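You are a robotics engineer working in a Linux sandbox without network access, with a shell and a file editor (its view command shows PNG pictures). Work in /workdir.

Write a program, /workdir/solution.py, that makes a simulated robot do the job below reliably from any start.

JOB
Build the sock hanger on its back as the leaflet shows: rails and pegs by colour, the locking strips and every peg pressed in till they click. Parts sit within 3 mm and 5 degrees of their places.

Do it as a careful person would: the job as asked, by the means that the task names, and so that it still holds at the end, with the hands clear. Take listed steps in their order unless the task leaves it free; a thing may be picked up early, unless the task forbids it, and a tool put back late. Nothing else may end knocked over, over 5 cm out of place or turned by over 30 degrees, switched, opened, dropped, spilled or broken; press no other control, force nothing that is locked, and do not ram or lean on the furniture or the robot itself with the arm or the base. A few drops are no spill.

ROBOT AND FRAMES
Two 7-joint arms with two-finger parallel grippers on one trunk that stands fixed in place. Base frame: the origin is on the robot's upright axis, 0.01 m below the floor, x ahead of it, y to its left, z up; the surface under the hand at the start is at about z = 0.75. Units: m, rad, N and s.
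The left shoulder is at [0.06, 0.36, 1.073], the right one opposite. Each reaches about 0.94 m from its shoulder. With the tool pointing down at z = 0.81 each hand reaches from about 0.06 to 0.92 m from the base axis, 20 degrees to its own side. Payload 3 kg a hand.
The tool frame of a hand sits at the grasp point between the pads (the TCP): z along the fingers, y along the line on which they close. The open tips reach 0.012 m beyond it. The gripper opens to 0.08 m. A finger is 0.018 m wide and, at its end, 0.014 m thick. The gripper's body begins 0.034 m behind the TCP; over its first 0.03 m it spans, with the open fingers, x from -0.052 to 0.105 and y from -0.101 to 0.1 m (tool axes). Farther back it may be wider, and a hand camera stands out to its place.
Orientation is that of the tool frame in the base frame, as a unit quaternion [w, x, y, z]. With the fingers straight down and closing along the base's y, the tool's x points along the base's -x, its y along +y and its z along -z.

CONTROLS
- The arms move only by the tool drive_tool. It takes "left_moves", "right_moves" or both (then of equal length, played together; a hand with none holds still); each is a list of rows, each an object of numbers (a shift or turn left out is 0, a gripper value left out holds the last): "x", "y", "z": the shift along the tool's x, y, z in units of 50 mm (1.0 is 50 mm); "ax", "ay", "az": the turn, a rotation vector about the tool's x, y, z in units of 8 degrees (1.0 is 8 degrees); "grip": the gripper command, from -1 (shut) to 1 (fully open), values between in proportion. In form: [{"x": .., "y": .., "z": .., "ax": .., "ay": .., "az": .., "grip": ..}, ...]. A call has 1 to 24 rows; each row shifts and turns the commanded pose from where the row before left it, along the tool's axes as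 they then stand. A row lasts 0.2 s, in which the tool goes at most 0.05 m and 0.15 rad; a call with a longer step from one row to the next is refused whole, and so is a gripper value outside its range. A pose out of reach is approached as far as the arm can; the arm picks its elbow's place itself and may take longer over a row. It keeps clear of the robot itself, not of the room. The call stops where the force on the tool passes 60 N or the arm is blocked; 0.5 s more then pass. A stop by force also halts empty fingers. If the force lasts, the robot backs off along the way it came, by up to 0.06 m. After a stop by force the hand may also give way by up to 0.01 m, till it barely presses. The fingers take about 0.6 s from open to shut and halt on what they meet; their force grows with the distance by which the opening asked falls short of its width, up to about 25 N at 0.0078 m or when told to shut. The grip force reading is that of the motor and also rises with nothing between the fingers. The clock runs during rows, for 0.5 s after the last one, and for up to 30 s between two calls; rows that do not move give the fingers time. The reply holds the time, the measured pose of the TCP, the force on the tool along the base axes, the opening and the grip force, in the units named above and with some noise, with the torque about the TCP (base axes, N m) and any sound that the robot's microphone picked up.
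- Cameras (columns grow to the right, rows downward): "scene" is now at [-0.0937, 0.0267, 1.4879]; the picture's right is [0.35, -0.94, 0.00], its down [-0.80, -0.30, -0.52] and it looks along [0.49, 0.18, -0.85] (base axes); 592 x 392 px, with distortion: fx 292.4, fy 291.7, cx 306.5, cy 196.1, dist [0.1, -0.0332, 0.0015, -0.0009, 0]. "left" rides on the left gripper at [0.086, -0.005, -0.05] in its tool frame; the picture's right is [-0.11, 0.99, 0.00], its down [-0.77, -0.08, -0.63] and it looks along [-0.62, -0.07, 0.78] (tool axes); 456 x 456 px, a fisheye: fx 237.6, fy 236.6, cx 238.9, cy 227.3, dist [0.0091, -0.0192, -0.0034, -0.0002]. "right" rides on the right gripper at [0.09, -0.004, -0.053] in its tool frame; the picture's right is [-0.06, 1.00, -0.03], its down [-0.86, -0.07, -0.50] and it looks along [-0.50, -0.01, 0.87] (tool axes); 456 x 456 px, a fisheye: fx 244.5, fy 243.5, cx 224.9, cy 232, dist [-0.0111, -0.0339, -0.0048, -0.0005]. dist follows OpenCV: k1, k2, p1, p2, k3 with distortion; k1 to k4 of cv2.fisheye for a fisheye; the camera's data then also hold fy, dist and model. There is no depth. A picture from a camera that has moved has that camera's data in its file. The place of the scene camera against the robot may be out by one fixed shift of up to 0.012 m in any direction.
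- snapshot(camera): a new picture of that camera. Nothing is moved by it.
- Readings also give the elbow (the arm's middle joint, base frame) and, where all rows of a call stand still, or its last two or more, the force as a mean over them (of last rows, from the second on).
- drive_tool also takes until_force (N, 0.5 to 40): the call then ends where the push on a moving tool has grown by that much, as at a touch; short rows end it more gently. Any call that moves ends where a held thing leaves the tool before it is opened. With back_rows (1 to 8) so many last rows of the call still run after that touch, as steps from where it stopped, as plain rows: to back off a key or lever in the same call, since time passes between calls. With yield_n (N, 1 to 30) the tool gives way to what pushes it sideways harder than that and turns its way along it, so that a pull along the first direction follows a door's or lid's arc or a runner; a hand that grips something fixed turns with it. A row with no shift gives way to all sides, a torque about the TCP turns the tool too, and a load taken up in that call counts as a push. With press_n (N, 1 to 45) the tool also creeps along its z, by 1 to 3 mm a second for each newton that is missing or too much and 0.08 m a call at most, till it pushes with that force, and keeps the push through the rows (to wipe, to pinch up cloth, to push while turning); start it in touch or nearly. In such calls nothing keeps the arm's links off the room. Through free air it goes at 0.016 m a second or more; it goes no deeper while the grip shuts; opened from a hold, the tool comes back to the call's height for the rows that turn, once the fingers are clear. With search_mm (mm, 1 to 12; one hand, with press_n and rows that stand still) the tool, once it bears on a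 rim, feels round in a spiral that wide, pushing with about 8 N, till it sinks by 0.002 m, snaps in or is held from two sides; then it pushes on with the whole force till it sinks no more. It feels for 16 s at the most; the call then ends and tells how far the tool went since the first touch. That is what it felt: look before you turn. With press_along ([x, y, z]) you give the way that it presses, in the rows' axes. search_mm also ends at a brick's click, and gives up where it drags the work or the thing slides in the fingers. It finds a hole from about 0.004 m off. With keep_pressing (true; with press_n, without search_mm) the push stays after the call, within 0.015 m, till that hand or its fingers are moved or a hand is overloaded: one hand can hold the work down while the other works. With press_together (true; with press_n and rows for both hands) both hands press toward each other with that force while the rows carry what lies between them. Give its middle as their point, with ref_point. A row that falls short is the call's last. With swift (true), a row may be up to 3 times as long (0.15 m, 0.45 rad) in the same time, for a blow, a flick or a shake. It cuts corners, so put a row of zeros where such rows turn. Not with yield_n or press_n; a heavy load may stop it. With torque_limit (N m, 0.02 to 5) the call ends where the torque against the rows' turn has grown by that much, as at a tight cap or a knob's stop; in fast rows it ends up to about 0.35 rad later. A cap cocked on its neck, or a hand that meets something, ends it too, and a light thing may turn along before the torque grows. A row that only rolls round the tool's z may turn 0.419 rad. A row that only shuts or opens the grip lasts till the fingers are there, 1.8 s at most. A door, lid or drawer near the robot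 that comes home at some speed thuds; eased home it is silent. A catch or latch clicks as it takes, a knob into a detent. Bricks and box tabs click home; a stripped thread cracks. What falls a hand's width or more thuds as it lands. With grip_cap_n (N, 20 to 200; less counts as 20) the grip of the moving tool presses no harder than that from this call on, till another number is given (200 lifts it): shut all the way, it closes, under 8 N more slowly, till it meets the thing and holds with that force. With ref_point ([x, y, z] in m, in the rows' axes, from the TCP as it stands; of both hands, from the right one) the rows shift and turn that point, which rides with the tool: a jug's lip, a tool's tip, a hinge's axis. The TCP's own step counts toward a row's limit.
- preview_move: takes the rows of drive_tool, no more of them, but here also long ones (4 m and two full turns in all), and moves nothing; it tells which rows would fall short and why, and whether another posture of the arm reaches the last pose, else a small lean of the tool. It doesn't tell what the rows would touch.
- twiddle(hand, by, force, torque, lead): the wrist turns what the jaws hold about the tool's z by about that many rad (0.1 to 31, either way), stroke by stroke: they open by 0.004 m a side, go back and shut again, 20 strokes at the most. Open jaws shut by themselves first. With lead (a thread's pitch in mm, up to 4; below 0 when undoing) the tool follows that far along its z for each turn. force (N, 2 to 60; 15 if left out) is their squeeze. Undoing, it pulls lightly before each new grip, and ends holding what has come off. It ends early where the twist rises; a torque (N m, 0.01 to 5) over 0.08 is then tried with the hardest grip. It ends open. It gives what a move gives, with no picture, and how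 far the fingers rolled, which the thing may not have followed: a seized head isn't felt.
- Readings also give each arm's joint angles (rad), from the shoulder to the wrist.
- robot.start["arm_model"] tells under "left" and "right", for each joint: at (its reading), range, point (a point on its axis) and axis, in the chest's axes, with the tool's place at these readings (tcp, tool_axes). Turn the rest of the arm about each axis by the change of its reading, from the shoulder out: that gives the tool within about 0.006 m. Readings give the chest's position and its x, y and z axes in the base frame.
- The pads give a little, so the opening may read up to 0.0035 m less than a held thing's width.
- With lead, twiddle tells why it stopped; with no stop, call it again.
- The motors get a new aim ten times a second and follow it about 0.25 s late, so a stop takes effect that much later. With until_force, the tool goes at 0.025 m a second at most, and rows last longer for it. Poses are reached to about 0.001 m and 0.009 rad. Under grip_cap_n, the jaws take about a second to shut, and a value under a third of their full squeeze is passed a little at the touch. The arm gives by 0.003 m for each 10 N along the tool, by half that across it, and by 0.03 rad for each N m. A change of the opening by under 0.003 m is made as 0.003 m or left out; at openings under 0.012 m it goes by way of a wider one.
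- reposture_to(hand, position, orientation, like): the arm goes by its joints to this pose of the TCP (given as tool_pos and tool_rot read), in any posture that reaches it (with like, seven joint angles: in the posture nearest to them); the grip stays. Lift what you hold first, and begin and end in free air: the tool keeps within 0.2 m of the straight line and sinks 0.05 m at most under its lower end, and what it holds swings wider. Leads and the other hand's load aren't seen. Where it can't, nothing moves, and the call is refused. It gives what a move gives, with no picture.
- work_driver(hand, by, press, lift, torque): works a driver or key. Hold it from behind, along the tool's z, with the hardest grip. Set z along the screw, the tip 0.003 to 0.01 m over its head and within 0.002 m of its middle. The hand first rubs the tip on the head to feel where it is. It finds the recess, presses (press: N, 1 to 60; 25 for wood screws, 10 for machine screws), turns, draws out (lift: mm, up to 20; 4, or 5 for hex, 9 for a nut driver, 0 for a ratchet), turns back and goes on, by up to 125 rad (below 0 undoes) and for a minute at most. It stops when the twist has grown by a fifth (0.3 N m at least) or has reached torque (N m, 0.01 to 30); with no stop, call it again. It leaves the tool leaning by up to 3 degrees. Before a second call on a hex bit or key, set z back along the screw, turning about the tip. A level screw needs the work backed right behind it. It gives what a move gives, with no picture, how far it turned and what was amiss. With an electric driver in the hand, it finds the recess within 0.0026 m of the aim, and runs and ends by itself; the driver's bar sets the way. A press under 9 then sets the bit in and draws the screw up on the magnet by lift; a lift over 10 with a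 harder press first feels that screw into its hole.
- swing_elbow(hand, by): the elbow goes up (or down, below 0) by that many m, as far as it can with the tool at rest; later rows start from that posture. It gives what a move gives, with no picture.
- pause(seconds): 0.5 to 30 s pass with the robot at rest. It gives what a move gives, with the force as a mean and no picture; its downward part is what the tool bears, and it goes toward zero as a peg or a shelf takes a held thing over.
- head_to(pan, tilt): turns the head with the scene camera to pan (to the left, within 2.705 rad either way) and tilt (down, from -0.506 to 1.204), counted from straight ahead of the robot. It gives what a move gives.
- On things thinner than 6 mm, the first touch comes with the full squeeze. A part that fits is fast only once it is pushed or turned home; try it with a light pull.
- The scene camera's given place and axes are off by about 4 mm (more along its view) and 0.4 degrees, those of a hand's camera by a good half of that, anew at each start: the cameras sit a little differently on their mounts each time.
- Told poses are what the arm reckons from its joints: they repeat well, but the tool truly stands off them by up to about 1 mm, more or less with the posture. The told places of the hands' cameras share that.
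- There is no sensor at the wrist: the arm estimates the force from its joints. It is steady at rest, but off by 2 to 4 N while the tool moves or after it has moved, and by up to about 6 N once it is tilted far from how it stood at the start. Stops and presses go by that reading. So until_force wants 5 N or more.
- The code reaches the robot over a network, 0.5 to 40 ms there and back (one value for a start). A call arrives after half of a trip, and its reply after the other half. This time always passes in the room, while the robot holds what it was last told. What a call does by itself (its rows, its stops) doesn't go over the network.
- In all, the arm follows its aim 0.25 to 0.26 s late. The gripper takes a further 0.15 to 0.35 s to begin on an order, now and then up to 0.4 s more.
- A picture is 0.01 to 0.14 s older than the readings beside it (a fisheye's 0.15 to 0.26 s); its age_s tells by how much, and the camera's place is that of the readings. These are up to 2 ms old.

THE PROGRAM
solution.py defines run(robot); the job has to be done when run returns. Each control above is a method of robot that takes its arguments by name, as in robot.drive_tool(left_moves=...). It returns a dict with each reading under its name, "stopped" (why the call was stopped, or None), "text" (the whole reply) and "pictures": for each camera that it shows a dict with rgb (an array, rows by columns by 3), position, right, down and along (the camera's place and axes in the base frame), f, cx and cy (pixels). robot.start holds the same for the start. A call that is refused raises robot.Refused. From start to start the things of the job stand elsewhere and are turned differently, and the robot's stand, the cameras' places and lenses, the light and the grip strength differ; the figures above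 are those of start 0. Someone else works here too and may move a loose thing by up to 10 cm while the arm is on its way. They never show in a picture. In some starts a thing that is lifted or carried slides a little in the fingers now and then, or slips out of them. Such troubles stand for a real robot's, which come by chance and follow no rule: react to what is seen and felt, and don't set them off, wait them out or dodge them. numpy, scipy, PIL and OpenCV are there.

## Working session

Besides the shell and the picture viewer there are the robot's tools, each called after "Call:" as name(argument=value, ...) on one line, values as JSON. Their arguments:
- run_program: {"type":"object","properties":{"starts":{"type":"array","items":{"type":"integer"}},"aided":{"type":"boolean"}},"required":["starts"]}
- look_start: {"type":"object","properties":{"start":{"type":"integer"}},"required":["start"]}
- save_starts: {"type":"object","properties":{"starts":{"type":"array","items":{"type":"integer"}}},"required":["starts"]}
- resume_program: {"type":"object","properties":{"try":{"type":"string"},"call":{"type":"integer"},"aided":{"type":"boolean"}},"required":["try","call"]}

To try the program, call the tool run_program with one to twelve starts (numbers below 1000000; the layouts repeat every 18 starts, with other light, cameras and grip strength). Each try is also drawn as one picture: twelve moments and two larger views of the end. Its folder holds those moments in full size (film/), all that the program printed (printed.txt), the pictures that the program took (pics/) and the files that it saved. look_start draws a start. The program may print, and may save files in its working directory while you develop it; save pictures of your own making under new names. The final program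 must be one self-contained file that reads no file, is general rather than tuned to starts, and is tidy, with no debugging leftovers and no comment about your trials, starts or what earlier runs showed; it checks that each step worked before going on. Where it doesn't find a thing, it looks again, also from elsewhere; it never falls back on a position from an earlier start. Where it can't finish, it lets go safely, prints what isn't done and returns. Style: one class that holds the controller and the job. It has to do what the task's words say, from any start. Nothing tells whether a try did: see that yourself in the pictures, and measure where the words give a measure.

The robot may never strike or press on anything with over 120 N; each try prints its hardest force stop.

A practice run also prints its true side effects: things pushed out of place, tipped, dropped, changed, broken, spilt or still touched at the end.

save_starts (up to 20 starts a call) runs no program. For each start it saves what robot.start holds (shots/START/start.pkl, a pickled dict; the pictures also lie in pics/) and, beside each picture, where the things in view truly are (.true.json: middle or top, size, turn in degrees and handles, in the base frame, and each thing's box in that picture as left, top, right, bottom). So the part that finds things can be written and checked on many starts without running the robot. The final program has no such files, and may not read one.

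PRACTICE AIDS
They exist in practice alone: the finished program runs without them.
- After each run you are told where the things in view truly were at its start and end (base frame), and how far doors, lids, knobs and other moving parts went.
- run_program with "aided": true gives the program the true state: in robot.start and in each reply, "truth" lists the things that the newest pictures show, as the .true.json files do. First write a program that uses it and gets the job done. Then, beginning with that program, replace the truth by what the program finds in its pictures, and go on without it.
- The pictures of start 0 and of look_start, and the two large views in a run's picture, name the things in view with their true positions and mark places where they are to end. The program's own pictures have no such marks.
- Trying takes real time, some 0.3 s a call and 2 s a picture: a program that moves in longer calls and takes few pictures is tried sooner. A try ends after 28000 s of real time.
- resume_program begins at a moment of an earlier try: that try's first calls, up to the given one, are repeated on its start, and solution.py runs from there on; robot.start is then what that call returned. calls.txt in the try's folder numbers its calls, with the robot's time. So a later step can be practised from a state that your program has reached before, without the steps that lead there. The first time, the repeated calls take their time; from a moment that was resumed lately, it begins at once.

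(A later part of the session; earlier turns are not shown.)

```bash
cd /workdir && cat src/b_vision.py src/c_reach.py
```

```text
# ---------------------------------------------------------------- pictures

def camera_pose(picture):
    """The camera's pose as the robot tells it."""
    left, _, right = np.linalg.svd(np.array([picture[k] for k in ("right", "down", "along")], float).T)
    pose = shift(*picture["position"])
    pose[:3, :3] = left @ right
    return pose


def balanced(rgb):
    """The picture with its colour cast removed, going by the dark grey table top."""
    rgb = rgb.astype(np.float32)
    coarse = cv2.blur(rgb, (7, 7))[::4, ::4].reshape(-1, 3)
    top = coarse.max(1)
    grey = coarse[(top > 25) & (top < 125) & (top - coarse.min(1) < 0.3 * top)]
    if len(grey) < 200:
        return rgb
    return rgb / np.median(grey / grey.mean(1, keepdims=True), axis=0)


def view_of(picture, pose, hand=None, gap=0.0):
    rgb = balanced(np.asarray(picture["rgb"]))
    return Record(
        rgb=rgb, hsv=cv2.cvtColor(cv2.GaussianBlur(rgb, (0, 0), 0.7) / 255, cv2.COLOR_RGB2HSV),
        focal=np.array([picture["f"], picture.get("fy", picture["f"])], float),
        centre=np.array([picture["cx"], picture["cy"]], float),
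        dist=np.r_[picture.get("dist", ()), np.zeros(5)], fisheye=picture.get("model") == "fisheye",
        pose=pose, hand=hand, gap=gap, masks={})


def lens(view, local):
    """The pixels of points given in the camera's frame."""
    k = view.dist
    if view.fisheye:
        radius = norm(local[:, :2], axis=1) + 1e-12
        angle = np.minimum(np.arctan2(radius, local[:, 2]), 1.35)
        bent = angle * np.polyval([k[3], k[2], k[1], k[0], 1], angle ** 2)
        return local[:, :2] * (bent / radius)[:, None] * view.focal + view.centre
    x, y = np.clip(local[:, :2] / np.maximum(local[:, 2:], 1e-6), -1.6, 1.6).T
    square = x * x + y * y
    gain = np.polyval([k[4], k[1], k[0], 1], square)
    return np.c_[x * gain + 2 * k[2] * x * y + k[3] * (square + 2 * x * x),
                 y * gain + 2 * k[3] * x * y + k[2] * (square + 2 * y * y)] * view.focal + view.centre


def project(view, points):
    return lens(view, carry(inv(view.pose), points))


def in_sight(view, points, solids=()):
    """Which points are inside the picture and behind neither the hand nor one of the solids."""
    local = carry(inv(view.pose), points)
    pixels = lens(view, local)
    seen = ((pixels > 4) & (pixels < np.array(view.rgb.shape[1::-1]) - 5)).all(1)
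    seen &= unit(local)[:, 2] > np.cos(58 * DEG)
    if view.hand is not None:
        solids = [(view.hand, hand_boxes(view.gap)), *solids]
    for pose, boxes in solids:
        seen[seen] = ~hidden(view.pose[:3, 3], points[seen], pose, boxes)
    return seen


def sample(image, pixels, smooth=cv2.INTER_LINEAR):
    pixels = np.asarray(pixels, np.float32)
    if pixels.ndim == 2:
        return sample(image, pixels[None], smooth)[0]
    return cv2.remap(image, pixels[..., 0], pixels[..., 1], smooth, borderMode=cv2.BORDER_REPLICATE)


def ramp(values, middle, width):
    return np.clip((values - middle) / width + 0.5, 0, 1)


def mask(view, colour):
    """How well each pixel has this colour, from 0 to 1."""
    if colour not in view.masks:
        hue, saturation, value = cv2.split(view.hsv)
        if colour == "white":
            result = ramp(value * (1 - saturation), 0.52, 0.4) * ramp(-saturation, -0.3, 0.2)
        elif colour == "table":
            result = ramp(-value, -0.47, 0.1) * ramp(-saturation * value, -0.07, 0.04)
        else:
            middle, half, least = HUES[colour]
            result = (ramp(-abs(wrap(hue - middle, 360)), -half, 8) * ramp(saturation, least, 0.14)
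                      * ramp(saturation * value, 0.06, 0.05))
        view.masks[colour] = result.astype(np.float32)
    return view.masks[colour]


# ---------------------------------------------------------------- finding things

CELL = 3 * MM
MAP_X, MAP_Y = np.arange(0.15, 1.1, CELL), np.arange(-0.8, 1.0, CELL)


def top_map(views, colours, z, solids=()):
    """A map of the plane at height z: 1 where it has one of the colours, -1 where not, 0 if unseen."""
    grid = np.stack([*np.meshgrid(MAP_X, MAP_Y, indexing="ij"), np.full((len(MAP_X), len(MAP_Y)), z)], -1)
    points = grid.reshape(-1, 3)
    total, weights = 0.0, 1e-6
    for view in views:
        image = np.minimum(sum(mask(view, colour) for colour in colours), 1)
        weight = in_sight(view, points, solids) / norm(points - view.pose[:3, 3], axis=1) ** 4
        weight = weight.reshape(grid.shape[:2])
        total += weight * (2 * sample(image, project(view, points).reshape(*weight.shape, 2)) - 1)
        weights += weight
    return (total / weights).astype(np.float32)


def footprint(boxes, yaw, half, grow=0.0):
    """The turned boxes from above, as a square piece of map round their origin."""
    image = np.zeros((2 * half + 1, 2 * half + 1), np.uint8)
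    for low, high in boxes:
        outline = np.array(rectangle(*((high - low)[:2] / 2 + grow - CELL / 2), *(high + low)[:2] / 2))
        cells = outline @ turn(z=yaw)[:2, :2].T / CELL + half
        cv2.fillConvexPoly(image, np.int32(np.round(cells[:, ::-1] * 16)), 1, shift=4)
    return image.astype(np.float32)


def matches(chart, boxes, count, upright=False):
    """The best places (score, x, y, yaw) where the map shows the boxes' footprint and nothing round it.

    An upright thing covers the map behind it too.
    """
    best, best_yaw = np.full(chart.shape, -1.0), np.zeros(chart.shape)
    half = int((norm(box_corners(boxes)[:, :2], axis=1).max() + 0.05) / CELL)
    outer = boxes - [(0, 0, 0), (30 * MM * upright, 0, 0)]
    for yaw in np.arange(-90, 90, 2.5) * DEG / (1 + upright):
        inside = footprint(boxes, yaw, half)
        around = np.maximum(footprint(outer, yaw, half, 18 * MM * (1 + upright))
                            - footprint(boxes, yaw, half, 6 * MM), 0)
        score = cv2.filter2D(chart, -1, (inside / inside.sum() - around / around.sum()) / 2,
                             borderType=cv2.BORDER_CONSTANT)
        best_yaw[score > best] = yaw
        best = np.maximum(best, score)
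    found = []
    for _ in range(count):
        i, j = np.unravel_index(best.argmax(), best.shape)
        found.append((best[i, j], MAP_X[i], MAP_Y[j], best_yaw[i, j]))
        local = np.stack(np.meshgrid(MAP_X - MAP_X[i], MAP_Y - MAP_Y[j], indexing="ij"), -1)
        local = abs(local @ turn(z=best_yaw[i, j])[:2, :2])
        best[(local < box_corners(boxes)[:, :2].max(0) + 10 * MM).all(2)] = -1
    return found


# ---------------------------------------------------------------- measuring things

def usable_edges(view, edges, pose, scale, solids):
    """The samples that show as a clean step: points, pixels, inward normals and cues."""
    points = edges[:, 0] * scale
    to_camera = inv(view.pose) @ pose
    pixels = lens(view, carry(to_camera, points))
    along = lens(view, carry(to_camera, points + edges[:, 1] * MM)) - pixels
    normals = unit(np.c_[-along[:, 1], along[:, 0]])
    to_eye = inv(to_camera)[:3, 3] - points
    front = np.array([(edges[:, i] * to_eye).sum(1) > 0 for i in (2, 4)])
    width = np.array([((lens(view, carry(to_camera, points + edges[:, i] * scale)) - pixels) * normals).sum(1)
                      for i in (3, 5)])
    front &= abs(width) > 0.3
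    inward = np.where(front[0], width[0], width[1])
    keep = (front[0] != front[1]) & (abs(inward) > 2)
    keep[keep] = in_sight(view, carry(pose, points[keep]), solids)
    return points[keep], pixels[keep], (normals * np.sign(inward)[:, None])[keep], edges[keep, 6, 0]


def find_steps(view, colour, pixels, normals, cues, radius):
    """How far along each normal the picture steps into the colour, and whether it does at all."""
    pitch, span = 0.25, 7
    offsets = np.arange(-radius - 2 * span * pitch, radius + 2 * span * pitch + 1e-6, pitch)
    line = pixels[:, None] + offsets[None, :, None] * normals[:, None]
    aside = np.c_[-normals[:, 1], normals[:, 0]][:, None]
    rgb = sum(sample(view.rgb, line + k * aside, cv2.INTER_CUBIC) for k in (-1, 0, 1)) / 3
    shade = rgb.max(2)
    member = np.where(cues[:, None] == BY_SHADE, shade / (shade.max(1, keepdims=True) + 1),
                      sum(sample(mask(view, colour), line + k * aside) for k in (-1, 1)) / 2)
    slope = gaussian_filter1d(rgb, 2.5, axis=1, order=1, mode="nearest") / pitch
    rise = np.roll(member, -span, 1) - np.roll(member, 2 * span - 3, 1)
    score = norm(slope, axis=2) * np.clip(rise, 0, 0.6) * (1 - 0.4 * (offsets / radius) ** 2)
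    rows, at = np.arange(len(pixels)), np.where(abs(offsets) <= radius, score, -1).argmax(1)
    steep = (slope * unit(rgb[rows, at + span] - rgb[rows, at - span])[:, None]).sum(2)
    peak = np.where(abs(np.arange(len(offsets)) - at[:, None]) <= 5, steep, -1e9).argmax(1)
    before, top, after = (steep[rows, peak + k] for k in (-1, 0, 1))
    found = (top >= before) & (top >= after) & (top > 4) & (rise[rows, at] > 0.2)
    fine = np.clip(0.5 * (before - after) / (before - 2 * top + after - 1e-6), -1, 1)
    return offsets[peak] + pitch * fine, found


def fit(things, guess, views, scale, loose, solids=(), radii=(7, 4, 2.5, 2), camera_loose=()):
    """Fits the edges of things that move as one, from a guess at the pose of the first of them.

    The guess may be off by about `loose`. With camera_loose (six figures for the camera's mount,
    one for the scale) these are fitted too. `support` is the share of the edges that agree, for
    the motion in the plane that they confirm least.
    """
    sigma = np.r_[loose, 0.25, camera_loose]
    state = np.zeros(14)
    places = [np.eye(4)] + [inv(things[0].pose) @ thing.pose for thing in things[1:]]

    def misses(values, seen):
        body, mount = guess @ twist(values), twist(values[7:13])
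        return np.concatenate([
            ((lens(view, carry(inv(view.pose @ mount) @ body, points * (scale + values[13])))
              - target) * normals).sum(1) - values[6] for view, points, target, normals in seen])

    for radius in radii:
        pose, size = guess @ twist(state), scale + state[13]
        own = [(pose @ place, thing.shape.boxes * size) for thing, place in zip(things, places)]
        seen, found = [], [np.zeros(0, bool)]
        for view, (i, thing) in product(views, enumerate(things)):
            moved = Record(**{**vars(view), "pose": view.pose @ twist(state[7:13])})
            others = own if thing.kind == "frame" else own[:i] + own[i + 1:]
            points, pixels, normals, cues = usable_edges(moved, thing.shape.edges, own[i][0], size,
                                                         [*solids, *others])
            if len(points):
                offset, hit = find_steps(view, thing.colour, pixels, normals, cues, radius)
                target = pixels + offset[:, None] * normals
                seen.append((view, carry(places[i], points) / size, target, normals))
                found.append(hit)
        found = np.concatenate(found)
        if found.sum() < 12:
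            return Record(pose=guess, support=0.0, share=0.0, count=len(found), mount=np.eye(4), scale=scale)
        miss = misses(state, seen)
        slopes = np.array([(misses(state + 1e-3 * s * np.eye(14)[i], seen) - miss) * 1e3
                           for i, s in enumerate(sigma)]).T
        before = state[:len(sigma)] / sigma
        step = np.zeros(len(sigma))
        for tolerance in np.geomspace(radius / 2, max(0.35, radius / 8), 6):
            trust = found / (1 + ((miss + slopes @ step) / tolerance) ** 2) ** 1.5 / 0.6 ** 2
            step = -np.linalg.solve((slopes.T * trust) @ slopes + np.eye(len(sigma)),
                                    slopes.T @ (trust * miss) + before)
        state[:len(sigma)] += step * sigma
    agrees = found & (abs(miss + slopes @ step) < 0.8)
    planar = unit(slopes[:, [0, 1, 5]] / sigma[[0, 1, 5]] * (1, 1, 4 / things[0].shape.size[:2].max()))
    whole, part = planar.T @ planar, planar[agrees].T @ planar[agrees]
    support = np.linalg.eigvals(np.linalg.solve(whole + 0.05 * np.eye(3), part)).real.min()
    return Record(pose=guess @ twist(state), support=support, share=agrees.mean(), count=len(agrees),
                  mount=twist(state[7:13]), scale=scale + state[13])


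# ---------------------------------------------------------------- the arms

HANDS = ("left", "right")
SIDE = {"left": 1, "right": -1}
ROW_KEYS, ROW_UNITS = ("x", "y", "z", "ax", "ay", "az"), spread(50, 50, 50, 8, 8, 8)
FULLY_OPEN = 80 * MM
SHORTEST_SPAN, LONGEST_SPAN = 0.2126, 0.7194


def shoulder(hand):
    return np.array([0.06, 0.36 * SIDE[hand], 1.073])


def bearing(hand, pose):
    x, y, _ = pose[:3, 3] - shoulder(hand)
    return np.arctan2(y, x)


def wrist_span(hand, pose):
    """The distance from the shoulder to the wrist with the hand at this pose."""
    x, y, z = carry(inv(pose), shoulder(hand))
    return np.hypot(np.hypot(x, y) - 0.088, z - 0.207)


def wrist_roll(hand, pose):
    """About how far the last joint stands from the middle of its range."""
    return wrap(heading(pose) - bearing(hand, pose) + SIDE[hand] * 45 * DEG)


def reach_margin(hand, pose):
    span = wrist_span(hand, pose)
    return min(LONGEST_SPAN - span, span - SHORTEST_SPAN, 0.1 * (2.55 - abs(wrist_roll(hand, pose))))


def within_reach(hand, pose, margin=3 * MM):
    """The pose, shifted toward or away from the shoulder as far as the arm needs."""
    outward = np.array([np.cos(bearing(hand, pose)), np.sin(bearing(hand, pose))])
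    for _ in range(6):
        span = wrist_span(hand, pose)
        pose = shift(*outward * (np.clip(span, SHORTEST_SPAN + margin, LONGEST_SPAN - margin) - span)) @ pose
    return pose


def straight(start, end, stride):
    """The poses after start on the straight way to end, each within one row of the last."""
    six = untwist(inv(start) @ end)
    count = int(max(norm(six[:3]) / stride, norm(six[3:]) / 0.14)) + 1
    return [start @ twist(six * (i + 1) / count) for i in range(count)]


def sweep(hand, start, end):
    """Poses from start to end that turn the hand the way round that its wrist allows."""
    angle = (wrist_roll(hand, end) - wrist_roll(hand, start)) + (bearing(hand, end) - bearing(hand, start))
    first, last = (np.r_[pose[:3, 3], untwist(pose @ turn(z=-heading(pose)))[3:]] for pose in (start, end))
    count = int(max(norm((last - first)[:3]) / 0.04, (abs(angle) + norm((last - first)[3:])) / 0.135)) + 2
    return [twist(first + (last - first) * s) @ turn(z=heading(start) + angle * s)
            for s in np.linspace(0, 1, count)]


def run_in(goal):
    """The last two poses of a way. The arm rounds off small steps, so the last one is kept large."""
    return [raised(goal, 5 * MM) @ turn(x=1.5 * DEG), goal]
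```

```bash
cd /workdir && sed -n 1,330p src/d_job.py
```

```text
# ---------------------------------------------------------------- the job

GRIPS = {  # in mm and degrees: the fingertips' heights over the underside, offsets, pitches, rolls
    "rail": Record(tips=(3, 5.5), offsets=range(-75, 76, 15), pitches=range(-12, 13, 4), rolls=range(-12, 13, 6)),
    "strip": Record(tips=(3,), offsets=range(-100, 101, 20), pitches=range(-12, 13, 4), rolls=range(-12, 13, 6)),
    "peg": Record(tips=(41, 48), offsets=(0,), pitches=range(-16, 17, 4), rolls=(0,)),
}
ENTRY = {"rail": FRAME_TOP - SLOT_FLOOR, "strip": STUD_HEIGHT, "peg": STEM}  # how deep a part goes in
ON_TABLE = spread(4, 4, 1, 0.2, 0.2, 2)
LIGHT_PUSH, FIRM_PUSH = 14, 46
AWKWARD = 9  # the cost of a grip beyond which a detour is better


class HangerBuilder:
    def __init__(self, robot):
        self.robot = robot
        self.reading = robot.start
        self.hand = None  # the hand at work; the other one is parked
        self.load = self.hold = None  # the part in that hand, and its pose there
        self.mounts = dict.fromkeys((*HANDS, "scene"), np.eye(4))
        self.scale, self.table = 1.0, 0.745
        self.frame, self.block = thing_of("frame", "white"), thing_of("block", "wood")
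        self.leaflet = thing_of("leaflet", "white")
        self.rails = [thing_of("rail", colour) for colour in COLOURS]
        self.strips = [thing_of("strip", "orange", number) for number in (1, 2)]
        self.things = [self.frame, self.block, self.leaflet, *self.rails, *self.strips]
        self.steps, self.stands = [], []  # the seats step by step, and the holes of the block
        self.clicked = False

    # ------------------------------------------------------------ what is where

    def group(self, base):
        return [base] + [thing for thing in self.things if thing.base is base]

    def others(self, *but):
        return [thing for thing in self.things if thing.pose is not None and thing not in but]

    def size(self, thing):
        return 1.0 if thing is self.leaflet else self.scale

    def solids(self, *but):
        return [(thing.pose, thing.shape.boxes * self.size(thing)) for thing in self.others(*but)]

    def obstacles(self, *but):
        return np.concatenate([np.zeros((0, 3))] + [carry(thing.pose, thing.shape.skin * self.size(thing))
                                                    for thing in self.others(*but)])

    def note_pose(self, thing, pose):
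        for rider in self.group(thing)[1:]:
            rider.pose = pose @ inv(thing.pose) @ rider.pose
        thing.pose = pose

    def seat_in(self, holder, kind, colour, x, y, z, yaw=0.0):
        return Record(name=f"{holder.name} {x} {y}", holder=holder, kind=kind, colour=colour,
                      place=level(*np.array([x, y, z]) * self.scale, yaw))

    def free(self, seats):
        return [seat for seat in seats if all(thing.seat is not seat for thing in self.things)]

    # ------------------------------------------------------------ moving

    def read(self, name):
        return self.reading[f"{self.hand}_{name}"]

    def pose(self):
        pose = shift(*self.read("tool_pos"))
        pose[:3, :3] = Rotation.from_quat(np.roll(self.read("tool_rot"), -1)).as_matrix()
        return pose @ TOOL_TO_HAND

    def drive(self, way=(), gap=None, stride=45 * MM, still=0, **options):
        """Moves the hand through the poses. Returns why it was stopped, or None."""
        poses = [self.pose()]
        for pose in way:
            poses += straight(poses[-1], pose, stride)
        tools = [pose @ TOOL_TO_HAND for pose in poses]
        rows = [dict(zip(ROW_KEYS, (untwist(inv(a) @ b) / ROW_UNITS).tolist())) for a, b in zip(tools, tools[1:])]
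        rows += [{} for _ in range(still if rows else max(still, 1))]
        if gap is not None:
            rows[0]["grip"] = float(np.clip(2 * gap / FULLY_OPEN - 1, -1, 1))
        for first in range(0, len(rows), 24):
            self.reading = self.robot.drive_tool(**{f"{self.hand}_moves": rows[first:first + 24]}, **options)
            self.clicked |= any(sound in str(self.reading.get("heard")) for sound in ("snap", "click"))
            if self.reading["stopped"]:
                break
        if self.load:
            self.load.pose = self.pose() @ self.hold
        return self.reading["stopped"]

    def lifted_clear(self, pose, points, gap):
        """The pose, raised till the hand and its load are well clear of the points."""
        points = points[norm(points[:, :2] - pose[:2, 3], axis=1) < 0.27]
        while True:
            pose = within_reach(self.hand, pose)
            room = box_distance(points, pose, hand_boxes(gap)).min()
            if self.load:
                boxes = self.load.shape.boxes * self.scale + np.array([(-8, -8, 0), (8, 8, 100)]) * MM
                room = min(room, box_distance(points, pose @ self.hold, boxes).min())
            if room > 12 * MM:
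                return pose
            pose = raised(pose, 5 * MM)

    def travel(self, goal, gap=None):
        """Goes to the goal as low as the things on the way allow, and comes to rest there."""
        points, start = self.obstacles(self.load), self.pose()
        way = [self.lifted_clear(pose, points, max(gap or 0, self.read("finger_gap")))
               for pose in sweep(self.hand, start, goal)]
        heights = np.array([max(pose[2, 3], 0 if self.load else self.table + 0.11) for pose in way])
        heights = np.maximum.reduce([heights, np.r_[heights[1:], 0], np.r_[0, heights[:-1]]])
        heights = np.minimum(np.maximum.accumulate(heights), np.maximum.accumulate(heights[::-1])[::-1])
        way = [within_reach(self.hand, at_height(pose, z)) for pose, z in zip(way, heights)]
        if self.drive(way + run_in(within_reach(self.hand, goal)), gap, still=2):
            raise RuntimeError(f"the {self.hand} arm was stopped on its way")

    def park(self):
        self.travel(level(*shoulder(self.hand), 65 * DEG * SIDE[self.hand]) @ shift(0.46, 0, -0.03))

    def use(self, hand):
        if self.hand not in (None, hand):
            self.park()
        self.hand = hand

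    # ------------------------------------------------------------ looking

    def look(self, camera=None):
        camera = camera or self.hand
        picture = self.robot.snapshot(camera=camera)["pictures"][camera]
        pose = camera_pose(picture) @ self.mounts[camera]
        if camera == "scene":
            return view_of(picture, pose)
        return view_of(picture, pose, self.pose(), self.read("finger_gap"))

    def look_at(self, pose, height=0.15, aside=0.0, yaw=0, pitch=0):
        over = level(*pose[:2, 3], self.table + height, bearing(self.hand, pose) + yaw * DEG)
        self.travel(over @ shift(0.01, aside) @ turn(y=pitch * DEG), None if self.load else FULLY_OPEN)
        return self.look()

    def measure(self, thing, views, guess=None, loose=ON_TABLE, radii=(7, 4, 2.5, 2), least=0.4):
        """Fits a thing, with all that sits in it, near where it is expected. Tells whether it is there."""
        group = self.group(thing)
        result = fit(group, thing.pose if guess is None else guess, views, self.size(thing), loose,
                     self.solids(*group), radii)
        if result.support > least:
            self.note_pose(thing, result.pose)
        return result.support > least

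    def guesses(self, thing, views):
        """Poses on the table at which the views show the thing's outline."""
        colours = {member.colour for member in self.group(thing)} | set(COLOURS if thing is self.block else ())
        boxes = thing.shape.boxes * self.size(thing)
        chart = top_map(views, colours, self.table + 0.8 * thing.shape.size[2],
                        self.solids(*self.others(self.load)))
        poses = [level(x, y, self.table, yaw)
                 for score, x, y, yaw in matches(chart, boxes, 4, thing is self.leaflet) if score > 0.35]
        twins = [other for other in self.others(thing) if (other.kind, other.colour) == (thing.kind, thing.colour)]
        return [pose for pose in poses if apart(pose, self.frame.pose)[0] < 0.72
                and all(apart(pose, twin.pose)[0] > 28 * MM for twin in twins)]

    def search(self, thing, views):
        """Finds a thing anywhere on the table: in the given views, or else from elsewhere."""
        wide = dict(loose=spread(8, 8, 1, 0.2, 0.2, 3), radii=(12, 8, 5, 3, 2))
        for aside in (None, 0.0, 0.25, 0.5, -0.25):
            if aside is not None:
                views = [self.look_at(shift(y=aside * SIDE[self.hand]) @ self.frame.pose, 0.22), self.look("scene")]
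            close = [view for view in views if view.hand is not None]
            for guess in self.guesses(thing, views)[:2]:
                if (self.measure(thing, close, guess, **wide)
                        or self.measure(thing, [self.look_at(guess)], guess, **wide)):
                    return
        raise RuntimeError(f"the {thing.name} is nowhere to be seen")

    # ------------------------------------------------------------ the survey

    def spot_frame(self, view):
        """Finds the frame before its size and the table's height are known."""
        chart = top_map([view], ["white"], self.table + FRAME_TOP / 2)
        (_, x, y, yaw), size = max((matches(chart, self.frame.shape.boxes * k, 1)[0], k)
                                   for k in (0.88, 0.94, 1.0, 1.06, 1.12))
        result = fit([self.frame], level(x, y, self.table, yaw), [view], size, spread(8, 8, 0.1, 0.3, 0.3, 3),
                     radii=(10, 7, 4, 2, 2), camera_loose=np.r_[np.full(6, 1e-6), 0.1])
        if result.support > 0.5:
            self.frame.pose, self.scale = result.pose, result.scale
        return result.support > 0.5

    def find_frame(self):
        pan, head_tilt = self.reading["head pan, tilt"]
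        for turned in (0.0, 0.35, -0.35):
            if turned:
                self.reading = self.robot.head_to(pan=pan + turned, tilt=head_tilt)
            if self.spot_frame(self.look("scene")):
                return
        raise RuntimeError("the frame is nowhere to be seen")

    def calibrate(self):
        """Fits the hand camera's mount, the kit's scale and the table's height to views of the frame."""
        views = [self.look_at(self.frame.pose, *where) for where in (
            (0.21, 0, 0, -8), (0.13, 0, -75, 20), (0.11, -0.08, 0, 0), (0.11, 0.08, 0, 0), (0.13, 0, 75, 20),
            (0.08, 0, 20, -12))]
        camera_loose = np.r_[spread(1.6, 1.6, 3, 0.25, 0.25, 0.25), 0.06]
        for view in views:
            if self.spot_frame(view):
                result = fit([self.frame], self.frame.pose, views, self.scale, spread(8, 8, 20, 0.2, 0.2, 3),
                             radii=(14, 10, 6, 3, 2, 2), camera_loose=camera_loose)
                if result.support > 0.6:
                    break
        else:
            raise RuntimeError("the frame can't be measured")
        self.frame.pose, self.scale, self.mounts[self.hand] = result.pose, result.scale, result.mount
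        self.table = result.pose[2, 3]
        for view in views:
            view.pose = view.pose @ result.mount
        return views

    def colour_at(self, points, views, solids=()):
        votes = [np.mean(np.concatenate([[0], *(sample(mask(view, colour), project(view, points))
                                                [in_sight(view, points, solids)] for view in views)]))
                 for colour in COLOURS]
        return COLOURS[np.argmax(votes)] if max(votes) > 0.3 else None

    def find_seats(self, views):
        """Lists the leaflet's steps. The marks on the frame's spine tell which rail goes where."""
        marks = [self.colour_at(carry(self.frame.pose, box_tops([box(4 * MM, 8 * MM, 0, 6 * MM, y=y)]) * self.scale),
                                views) for y in SLOT_Y]
        if set(marks) != set(COLOURS):
            raise RuntimeError("the colour marks on the frame can't be read")
        self.steps = [
            [self.seat_in(self.frame, "rail", colour, 0, y, SLOT_FLOOR) for colour, y in zip(marks, SLOT_Y)],
            [self.seat_in(self.frame, "strip", "orange", x, 0, FRAME_TOP, np.pi / 2) for x in (BEAM_X, -BEAM_X)],
            *([self.seat_in(rail, "peg", rail.colour, x, 0, RAIL[2] - STEM) for x in HOLE_X] for rail in self.rails)]

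    def find_pegs(self):
        views = [self.look_at(self.block.pose, 0.17, 0, yaw, pitch) for yaw, pitch in ((55, 10), (0, 0), (-50, 10))]
        self.measure(self.block, views)
        self.stands = [self.seat_in(self.block, "peg", None, x, y, BLOCK[2] - STEM) for x, y in BLOCK_HOLES]
        solids = [(self.block.pose @ stand.place, SHAPES["peg"].boxes * self.scale) for stand in self.stands]
        for i, stand in enumerate(self.stands):
            pose, around = solids[i][0], solids[:i] + solids[i + 1:]
            colour = self.colour_at(carry(pose, [(0, 0, z * MM) for z in range(42, 63, 4)]), views, around)
            if colour:
                peg = thing_of("peg", colour, i + 1)
                peg.base, peg.seat, peg.pose = self.block, stand, max(
                    (fit([peg], pose @ turn(z=yaw * DEG), views, self.scale, spread(0.2, 0.2, 0.1, 0.1, 0.1, 15),
                         around, (3, 2, 2)) for yaw in range(0, 180, 30)), key=lambda result: result.share).pose
                self.things.append(peg)

    def survey(self):
        for hand in HANDS:
            self.use(hand)
        self.park()
        self.find_frame()
        self.search(self.block, [self.look("scene"), *self.calibrate()])
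        self.find_pegs()
        self.use("left")
        views = [self.look("scene"), *self.calibrate()]
        self.find_seats(views[1:])
        views += [self.look_at(shift(0.03, aside) @ self.frame.pose, 0.19) for aside in (0.26, 0.48)]
        for thing in (self.leaflet, *self.rails, *self.strips):
            self.search(thing, views)

    # ------------------------------------------------------------ choosing a grip

    def strain(self, hand, pose, gap, points):
        """A cost that grows as a pose gets hard to reach or comes close to other things."""
        reach = min(reach_margin(hand, pose), reach_margin(hand, raised(pose, 45 * MM)))
        if reach < 3 * MM:
            return np.inf
        room = box_distance(points, pose, hand_boxes(gap))
        shortfall = 1 - np.array([reach / (25 * MM), room[:3].min() / (14 * MM), room[3:].min() / (4 * MM)])
        return np.maximum(shortfall, 0) ** 3 @ (3, 8, 5) + 0.1 * abs(wrap(heading(pose) - bearing(hand, pose)))

    def best_grip(self, part, seat, source=None):
        """The easiest way to take the part and set it in the seat with one hand."""
        choice, width = GRIPS[part.kind], self.width(part)
        source, target = part.pose if source is None else source, seat.holder.pose @ seat.place
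        points = self.obstacles(part)
        here, there = (points[norm(points - pose[:3, 3], axis=1) < 0.24] for pose in (source, target))
        best = Record(cost=np.inf)
        for hand, tip, offset, pitch in sorted(product(HANDS, choice.tips, choice.offsets, choice.pitches),
                                               key=lambda option: abs(option[2]) / 30 + abs(option[3]) / 8):
            cost = abs(offset) / 30 + abs(pitch) / 8 + 0.3 * (hand != self.hand) + 0.3 * (tip != choice.tips[0])
            if cost > best.cost:
                continue
            grip = shift(offset * MM, 0, (tip * self.scale + 12 + abs(pitch) / 8) * MM) @ turn(y=pitch * DEG)
            extra, end = min((self.strain(hand, target @ turn(z=end) @ grip, width + 8 * MM, there), end)
                             for end in (0, np.pi))
            for start, roll, play in product((0, np.pi), choice.rolls, (18, 11, 6)):
                total, gap = cost + extra + abs(roll) / 4 + 8 / play - 8 / 18, width + play * MM
                if total < best.cost:
                    grasp = turn(z=start) @ raised(grip, (gap / 2 + 10 * MM) * abs(roll) * DEG) @ turn(x=roll * DEG)
                    total += self.strain(hand, source @ grasp, gap, here)
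                    if total < best.cost:
                        best = Record(cost=total, seat=seat, hand=hand, grasp=grasp, gap=gap,
                                      turned=turn(z=end - start))
        return best

    def direct_plan(self, part, seats, source=None):
        return cheapest(self.best_grip(part, seat, source) for seat in seats)

    def plan_for(self, part, seats):
        """The next move of a part. A peg may have to be stood where the other hand can take it over."""
        plans = [self.direct_plan(part, seats)]
        if part.kind == "peg" and plans[0].cost > AWKWARD:
            for stand in self.free(sum(self.steps[2:], self.stands)):
                plans.append(self.best_grip(part, stand))
                if plans[-1].cost < plans[0].cost:
                    plans[-1].cost += (self.direct_plan(part, seats, stand.holder.pose @ stand.place).cost
                                       + 2 + 3 * (stand.colour not in (None, part.colour)))
        if cheapest(plans).cost == np.inf:
            raise RuntimeError(f"the {part.name} is out of reach")
        return cheapest(plans)

    def onward_plan(self, seats):
        """The easiest of the seats for the part as it is held now."""
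        points, gap = self.obstacles(self.load), self.width(self.load) + 8 * MM
        return cheapest(
            Record(cost=self.strain(self.hand, seat.holder.pose @ seat.place @ turned @ inv(self.hold), gap, points),
                   seat=seat, turned=turned) for seat, turned in product(seats, (np.eye(4), HALF_TURN)))

    # ------------------------------------------------------------ handling a part

    def width(self, part):
        return part.shape.size[1] * self.scale

    def holds(self, part):
        return abs(self.read("finger_gap") - self.width(part)) < 2.5 * MM

    def take(self, part, plan):
        """Grips the part and lifts it. Tells whether it is in the hand."""
        expected = part.pose
```

```bash
cd /workdir && sed -n 330,700p src/d_job.py; cat dev/mk.sh dev/wrap.py dev/x_log.py
```

```text
        expected = part.pose
        self.use(plan.hand)
        self.travel(part.pose @ plan.grasp @ shift(z=50 * MM), plan.gap)
        views = [self.look()]
        if not self.measure(part.base or part, views):
            self.search(part.base or part, views)
            return False
        if np.any(np.array(apart(part.pose, expected)) > (6 * MM, 5 * DEG)):
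            return False
        grasp = part.pose @ plan.grasp
        self.drive(run_in(grasp @ shift(z=38 * MM)))
        if not self.drive([grasp], until_force=12):
            self.drive(gap=0.0)
            if self.holds(part):
                self.load, self.hold, part.base, part.seat = part, inv(self.pose()) @ part.pose, None, None
                self.drive([raised(self.pose(), 16 * MM)], stride=6 * MM)
                return True
            self.drive(gap=plan.gap)
        self.drive([grasp @ shift(z=50 * MM)])
        return False

    def line_up(self, part, plan, heights):
        """Brings the held part just over its seat. Returns the hand's pose with the part home."""
        seat, entry = plan.seat, ENTRY[part.kind] * self.scale
        base = seat.holder.base or seat.holder
        for height in heights:
            self.travel(raised(seat.holder.pose @ seat.place @ plan.turned @ inv(self.hold), entry + height))
            if not self.holds(part):
                return None
            views = [self.look()]
            self.measure(part, views, loose=spread(0.3, 0.7, 0.3, 0.4, 0.3, 2) if part.kind == "peg"
                         else spread(5, 1, 3, 0.5, 3, 0.5), radii=(10, 6, 3, 2, 2))
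            self.hold = inv(self.pose()) @ part.pose
            if not self.measure(base, views):
                self.search(base, views)
                return self.line_up(part, plan, heights)
            if seat.holder is not base:
                self.measure(seat.holder, views, loose=spread(0.5, 0.5, 0.2, 0.1, 0.1, 0.3), radii=(3, 2))
        home = seat.holder.pose @ seat.place @ plan.turned @ inv(self.hold)
        self.drive(run_in(raised(home, entry + 4 * MM)))
        return home

    def push_in(self, part, home):
        """Lowers the part and pushes it straight in, then takes the push off. Returns how high it stayed.

        The arm gives way sideways under load, so every step also steers it back over the seat.
        """
        self.clicked = False
        self.drive([raised(home, -2 * MM)], until_force=7)
        aim, limit = self.pose(), FIRM_PUSH if part.kind == "strip" else LIGHT_PUSH
        for _ in range(30):
            height, push = self.pose()[2, 3] - home[2, 3], self.read("wrist_force")[2]
            if part.kind == "peg" and height > 3.5 * MM and push > 7:
                limit = FIRM_PUSH
            if self.clicked or push > limit or height < -8 * MM:
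                break
            goal = raised(home, height - 2.5 * MM)
            aim = goal @ inv(self.pose()) @ aim
            self.drive([goal], still=1)
        self.drive([self.pose() @ inv(aim) @ self.pose()], stride=6 * MM)
        return self.pose()[2, 3] - home[2, 3]

    def leave(self, part, plan):
        """Lets go of the part in its seat and draws the hand back."""
        part.seat, part.base, self.load = plan.seat, plan.seat.holder.base or plan.seat.holder, None
        part.pose = plan.seat.holder.pose @ plan.seat.place @ plan.turned
        self.drive(gap=self.width(part) + 8 * MM)
        self.drive([self.pose() @ shift(z=50 * MM)], stride=20 * MM, still=2)

    def lies_flush(self, rail):
        views, place = [self.look()], inv(self.frame.pose) @ rail.pose
        seen = self.measure(self.frame, views) and self.measure(rail, views, loose=spread(2, 1, 4, 1, 3, 1))
        return seen and np.all(np.array(apart(self.frame.pose @ place, rail.pose)) < (2.5 * MM, 2 * DEG))

    def find_again(self, part):
        raise RuntimeError(f"the {part.name} is lost")

    def install(self, part, seats):
        """Puts a part into one of the seats. Where it sits loose without a click, the next seat is tried."""
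        untried = list(seats)
        for _ in range(14):
            heights = (10 * MM,)
            if not self.load:
                plan = self.plan_for(part, untried)
                if not self.take(part, plan):
                    continue
                heights = (75 * MM if part.kind == "peg" else 35 * MM, *heights)
            home = self.line_up(part, plan, heights)
            inside = home is not None and self.push_in(part, home) < 3 * MM
            if not self.holds(part):
                self.find_again(part)
            elif self.clicked or (inside and part.kind == "rail"):
                self.leave(part, plan)
                part.done = part.kind != "rail" or self.lies_flush(part)
                if part.done:
                    return
                self.find_again(part)
            else:
                if inside:
                    untried = [seat for seat in untried if seat is not plan.seat] or list(seats)
                onward = self.onward_plan(untried) if inside else plan
                if inside and onward.cost > AWKWARD / 3:
                    self.leave(part, plan)
                else:
                    self.drive([raised(home, ENTRY[part.kind] + 8 * MM)], stride=6 * MM)
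                    plan = onward
        raise RuntimeError(f"the {part.name} won't go home")

    def build(self):
        self.survey()
        for step in self.steps:
            while self.free(step):
                choices = [(part, [seat for seat in self.free(step) if (seat.kind, seat.colour) == (part.kind, part.colour)])
                           for part in self.things if not part.done]
                self.install(*min((choice for choice in choices if choice[1]), key=lambda choice: self.direct_plan(*choice).cost))
        self.park()


def cheapest(plans):
    return min(plans, key=lambda plan: plan.cost)


def run(robot):
    HangerBuilder(robot).build()
#!/bin/sh
# mk.sh [dev class file]: builds solution.py
cd /workdir
if [ -n "$1" ]; then cat src/*.py dev/wrap.py "$@" > solution.py; else cat src/*.py > solution.py; fi
python3 -c "import ast;ast.parse(open('solution.py').read())" && wc -l solution.py


# ================================================================ development only
import pickle as _pickle, traceback as _traceback


class Tap:
    """Logs every call."""
    def __init__(self, robot):
        self._robot, self.start, self.Refused = robot, robot.start, robot.Refused
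        self.n, self.last, self.shots, self.tag = 0, robot.start, [], ''
        self.file = open('trace.txt', 'w')

    def note(self, *a):
        print(*a, file=self.file, flush=True)

    def __getattr__(self, name):
        def call(**kw):
            self.n += 1
            try:
                r = getattr(self._robot, name)(**kw)
            except self.Refused as e:
                self.note(self.n, name, 'REFUSED', e)
                raise
            if name == 'snapshot':
                self.shots.append(dict(n=self.n, tag=self.tag, cam=kw['camera'], pic=r['pictures'][kw['camera']], truth=r.get('truth'),
                                       reading={k: v for k, v in self.last.items() if k != 'pictures'}))
                self.note(self.n, 'snapshot', kw['camera'], '#%d' % (len(self.shots) - 1), self.tag)
            elif 'time' in r:
                self.last = r
                h = kw.get('hand') or ('right' if 'right_moves' in kw else 'left')
                known = set(self.start) | {'truth'}
                extra = {k: v for k, v in r.items() if k not in known and 'joints allow' not in k and 'mean force' not in k and 'stopped in' not in k}
                q = r[h + '_tool_rot']
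                p = np.eye(4); p[:3, :3] = Rotation.from_quat(np.roll(q, -1)).as_matrix(); p = p @ TOOL_TO_HAND
                lean = untwist(turn(z=-heading(p)) @ p)[3:5] / DEG
                self.note(self.n, name[:5], h[0], len(kw.get(h + '_moves', ())), {k: v for k, v in kw.items() if 'moves' not in k} or '', 't', r['time'],
                          r[h + '_tool_pos'], 'yaw %.1f lean %.1f %.1f' % (heading(p) / DEG, *lean), 'F', r[h + '_wrist_force'], 'gap', r[h + '_finger_gap'], r[h + '_grasp_force'],
                          ('STOP ' + r['stopped'].replace('the force on the tool changed by as much as was asked', 'FORCE').split('; the commanded')[0][:230]) if r['stopped'] else '', extra or '')
            return r
        return call


def _six(p):
    return np.array2string(untwist(p) / spread(1, 1, 1, 1, 1, 1), precision=2, suppress_small=True, max_line_width=200)


_fit = fit


def fit(things, guess, views, *a, **k):
    r = _fit(things, guess, views, *a, **k)
    TAP.note('      fit', things[0].colour, things[0].kind, len(things), 'v', len(views), 'at', np.round(r.pose[:3, 3] * 1000, 1), '%.1f' % (heading(r.pose) / DEG), 'd', _six(inv(guess) @ r.pose),
             'sup %.2f share %.2f n %d' % (r.support, r.share, r.count))
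    return r


def run(robot):
    global TAP
    TAP = Tap(robot)
    job = Dev(TAP)
    try:
        job.build()
    except Exception:
        print(_traceback.format_exc()[-1500:])
    finally:
        _pickle.dump(TAP.shots, open('shots.pkl', 'wb'))
        _pickle.dump({k: v for k, v in vars(job).items() if k not in ('robot', 'views')}, open('state.pkl', 'wb'))



class Dev(HangerBuilder):
    def build(self):
        self.log = []
        try:
            super().build()
        finally:
            print(''.join(self.log))
    def install(self, part, seats):
        TAP.note('==', part.name); self.log.append(' ' + part.colour[0] + part.kind[0].upper())
        super().install(part, seats)
    def take(self, part, plan):
        TAP.note('-- take', part.name, plan.hand, '%.2f' % plan.cost, _six(plan.grasp), 'gap %.1f' % (plan.gap * 1000), 'to', plan.seat.name); TAP.tag = 'take ' + part.name
        r = super().take(part, plan)
        self.log.append(plan.hand[0] if r else '?')
        return r
    def line_up(self, part, plan, *a):
        TAP.tag = 'line ' + part.name
        h0 = self.hold
        r = super().line_up(part, plan, *a)
        TAP.note('   hold changed', _six(inv(h0) @ self.hold), '' if r is None else 'over ' + _six(inv(r) @ self.pose()))
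        return r
    def push_in(self, part, home):
        r = super().push_in(part, home); TAP.tag = 'after ' + part.name
        TAP.note('   pushed', part.name, '%.1f' % (r * 1000), self.clicked)
        self.log.append('!' if self.clicked else '.' if r < .003 else '^')
        return r
    def search(self, thing, views):
        TAP.note('-- search', thing.name)
        if len(self.log): self.log.append('(search %s)' % thing.name)
        return super().search(thing, views)
    def find_again(self, part):
        TAP.note('-- LOST', part.name); self.log.append('(LOST@%d)' % TAP.n); TAP.tag = 'lost ' + part.name
        self.look(); self.look('scene')
        return super().find_again(part)
```

```bash
cd /workdir && cat dev/vt.py dev/hs.py dev/tr.sh dev/show.py dev/x_probe.py; ls runs; ls runs/* | head -60; cat tmp/e3.py tmp/e4.py
```

```text
import sys,pickle,json,glob,time
sys.path.insert(0,'/workdir/dev'); sys.path.insert(0,'/workdir/tmp')
from sheet import sheet
for f in sorted(glob.glob('/workdir/src/*.py')): exec(compile(open(f).read(),f,'exec'))
np.set_printoptions(precision=2,suppress=True,linewidth=200)
def six(p): return untwist(p)/spread(1,1,1,1,1,1)
def hand_of(r,h):
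    q=r[h+'_tool_rot'];P=shift(*r[h+'_tool_pos']);P[:3,:3]=Rotation.from_quat(q[1:]+q[:1]).as_matrix();return P@TOOL_TO_HAND
def overlay(view,things,scale,k=2,solids=(),flip=True):
    im=cv2.resize(np.clip(view.rgb[...,::-1],0,255).astype(np.uint8),None,fx=k,fy=k,interpolation=cv2.INTER_CUBIC)
    for t,pose in things:
        own=[(pose,t.shape.boxes*scale)] if t.kind=='frame' else []
        P,u,n,kind=usable_edges(view,t.shape.edges,pose,scale,[*own,*solids])
        if not len(P): continue
        off,hit=find_steps(view,t.colour,u,n,kind,2)
        for a,b,o,h in zip(u,n,off,hit):
            p=(a+.5)*k-.5
            col=(0,255,0) if h and abs(o)<.8 else (0,0,255)
            cv2.circle(im,tuple(np.int32(p+.5)),1,col,-1)
            if h: cv2.line(im,tuple(np.int32(p+.5)),tuple(np.int32(p+.5+b*o*k*5)),(255,0,255),1)
    return np.ascontiguousarray(im[::-1,::-1]) if flip else im
def shots(run):
    S=pickle.load(open(f'/workdir/runs/{run}/shots.pkl','rb'));V=[]
    for s in S:
        c=s['cam'];v=view_of(s['pic'],camera_pose(s['pic']),*(() if c=='scene' else (hand_of(s['reading'],c),s['reading'][c+'_finger_gap'])))
        v.tag,v.cam,v.n,v.truth=s['tag'],c,s['n'],s['truth'];V.append(v)
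    return V
def bgr(v):
    im=np.clip(v.rgb[...,::-1],0,255).astype(np.uint8)
    return np.ascontiguousarray(im if v.cam=='scene' else im[::-1,::-1])
def calibrated():
    from truth import truth
    for k,(run,s,q) in pickle.load(open('/workdir/tmp/cal2.pkl','rb')).items():
        V=shots(run)
        for v in V:
            if v.cam!='scene': v.pose=v.pose@q[v.cam].mount
        yield k,s,{h:q[h].pose for h in q},V,truth(k)
def job_of(run):
    j=HangerBuilder.__new__(HangerBuilder);j.__dict__.update(pickle.load(open(f'/workdir/runs/{run}/state.pkl','rb')))
    V=shots(run)
    for v in V: v.pose=v.pose@j.mounts[v.cam]
    return j,V
import re,sys,numpy as np
# per attempt: in-hand fits, base fits, first contact height, peak force
for run in sys.argv[2:]:
    print(run);line='';kind='';F=[]
    for l in open(f'/workdir/runs/{run}/trace.txt'):
        if l.startswith('=='): kind=l.split()[2];name=l[3:].strip()[0]
        if kind not in sys.argv[1].split(','): continue
        if l.startswith('-- take'): line='T '
        m=re.match(r'\s+fit (\w+) (\w+) .* d \[(.*)\] sup (\S+) share (\S+)',l)
        if m:
            d=np.array(m[3].split(),float)
            if m[2]==kind: line+='[%4.1f %4.1f %4.1f p%4.1f y%4.1f %s] '%(*d[[0,1,2,4,5]],m[5][1:])
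            elif m[2]!='rail': line+='%s(%.1f %s) '%(m[2][0],np.hypot(*d[:2]),m[4][1:])
        if 'hold changed' in l: F=[]
        m=re.search(r'\[\S+, \S+, (\S+)\] yaw.* F \[\S+, \S+, (\S+)\]',l)
        if m: F.append((float(m[1]),float(m[2])))
        if 'pushed' in l:
            h=float(l.split()[-2]);print(name,line,'| %.1f -> %.1f F%.0f'%(h+(F[0][0]-F[-1][0])*1e3,h,max(f for z,f in F)),l.split()[-1][0]);line=''
#!/bin/sh
# tr.sh run pattern count [skip]
grep -A$((${3:-30}+${4:-0})) -m1 -- "$2" /workdir/runs/$1/trace.txt | tail -n +$((${4:-0}+1)) | sed "s/ t [0-9.]* / /; s/{'until_force': \([0-9]*\)}/uf\1/; s/STOP stopped in row 1 (.* hand): FORCE/STOP/; s/  */ /g; s/drive //" | cut -c1-190
exec(open('/workdir/dev/vt.py').read())
# show.py run cols scale idx...
S=pickle.load(open(f'/workdir/runs/{sys.argv[1]}/shots.pkl','rb'))
ims=[]
for i in map(int,sys.argv[4:]):
    im=S[i]['pic']['rgb'][...,::-1]
    im=np.ascontiguousarray(im[:,68:524] if S[i]['cam']=='scene' else im[::-1,::-1]);cv2.putText(im,str(i),(4,16),0,.6,(0,255,255),2);ims.append(im)
sheet(ims,int(sys.argv[2]),'/workdir/tmp/a.png',float(sys.argv[3]))

class Dev(HangerBuilder):
    def build(self):
        self.hand = 'right'
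        self.look()
        def peg():
            return min(self.reading['truth'], key=lambda t: norm(np.array(t['centre']) - self.pose()[:3, 3]))
        self.drive()
        for cap, dz in ((25, 0), (200, 7), (40, 0), (200, -7), (200, 0)):
            rng, out = np.random.default_rng(2), []
            for i in range(30):
                g = level(*peg()['centre'][:2], .8027, -15 * DEG) @ level(*rng.uniform(-1.2, 1.2, 2) * MM, (dz + rng.uniform(-.7, .7)) * MM, rng.uniform(-3, 3) * DEG)
                self.drive(run_in(g))
                a = peg()
                self.drive(gap=0.0, grip_cap_n=cap)
                b = peg()
                d = (np.array(b['centre']) - a['centre']) @ g[:3, :3] * 1000
                out.append('%d' % b['tilt'] + ('(%.0f,%.0f)' % (d[0], d[2]) if max(abs(d[0]), abs(d[2])) > 1.4 else ''))
                f = self.read('grasp_force')
                self.drive(gap=.03)
            print(cap, dz, f, *out)
002_start0
003_start0
004_start18
005_start0
005_start14
006_start19
006_start20
006_start21
006_start22
006_start23
006_start24
006_start25
006_start26
006_start27
006_start28
006_start29
006_start30
007_start9
008_start9
009_start9
010_start9
011_start9
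012_start9
013_start9
014_start9
015_start31
015_start33
015_start34
015_start35
018_start35
019_start35
runs/002_start0:
calls.txt
film
film.png
log.pkl
pics
printed.txt
solution.py

runs/003_start0:
calls.txt
film
film.png
log.pkl
pics
printed.txt
solution.py

runs/004_start18:
calls.txt
film
film.png
pics
printed.txt
solution.py

runs/005_start0:
calls.txt
film
film.png
pics
printed.txt
shots.pkl
solution.py
state.pkl
trace.txt

runs/005_start14:
calls.txt
film
film.png
pics
printed.txt
shots.pkl
solution.py
state.pkl
trace.txt

runs/006_start19:
calls.txt
film
film.png
pics
printed.txt
shots.pkl
solution.py
state.pkl
trace.txt

runs/006_start20:
exec(open('/workdir/dev/vt.py').read())
# true place of the held part in the hand, per picture
for run in sys.argv[1:]:
    V=shots(run);last=None;out={}
    for i,v in enumerate(V):
        if v.tag.startswith('line') and 'strip' not in v.tag and v.cam!='scene':
            c,k=v.tag.split()[1:3]
            T=[t for t in v.truth if t['name'].startswith(c) and t['name'].endswith(k)]
            if not T: continue
            t=min(T,key=lambda t:norm(np.array(t['centre'])-v.hand[:3,3]))
            p=carry(inv(v.hand),t['centre'])*1000
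            if norm(p)<(30 if k=='peg' else 90): out.setdefault(v.tag[5:],[]).append('%d:(%.0f %.0f %.0f t%d)'%(i,*p,t['tilt']))
    for k,x in out.items(): print(run[-2:],k,' '.join(x[:4]))
exec(open('/workdir/dev/vt.py').read())
ims=[]
for run in sys.argv[1:]:
    j,V=job_of(run);prev=None
    for i,v in enumerate(V):
        if v.tag.startswith('take') and 'peg' in v.tag: first=True;print();print(run[-2:],i,v.tag[5:11],'t0=%d'%max(t['tilt'] for t in v.truth if 'peg' in t['name']),end=' ')
        if v.tag.startswith('line') and 'peg' in v.tag and v.cam!='scene':
            c=v.tag.split()[1]
            T=[t for t in v.truth if t['name'].startswith(c) and t['name'].endswith('peg')]
            if not T: continue
            t=min(T,key=lambda t:norm(np.array(t['centre'])-v.hand[:3,3]))
            p=carry(inv(v.hand),t['centre'])*1000
            if norm(p)>30: continue
            peg=thing_of('peg',c);z0=((48 if p[2]<-21 else 41)*j.scale+12)*MM
            g=v.hand@shift(z=-z0);peg.pose=g
            r=fit([peg],g,[v],j.scale,spread(5,.7,4,.4,6,2),radii=(12,8,5,3,2,2))
            q=carry(inv(v.hand)@r.pose,(0,0,PEG[2]/2*j.scale))*1000;d=six(inv(g)@r.pose)
            if first: print('true %4.1f %4.1f t%d'%(p[0],p[2]+z0*1e3-35.6*j.scale,t['tilt']),end=' ')
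            print('| tip %4.1f %4.1f p%4.1f %.2f'%(d[0],d[2],d[4],r.share),end=' ')
            if first and len(ims)<24: ims.append(overlay(v,[(peg,r.pose)],j.scale,3)[230:720,570:830])
            first=False
sheet(ims,8,'tmp/a.png',.65)
```

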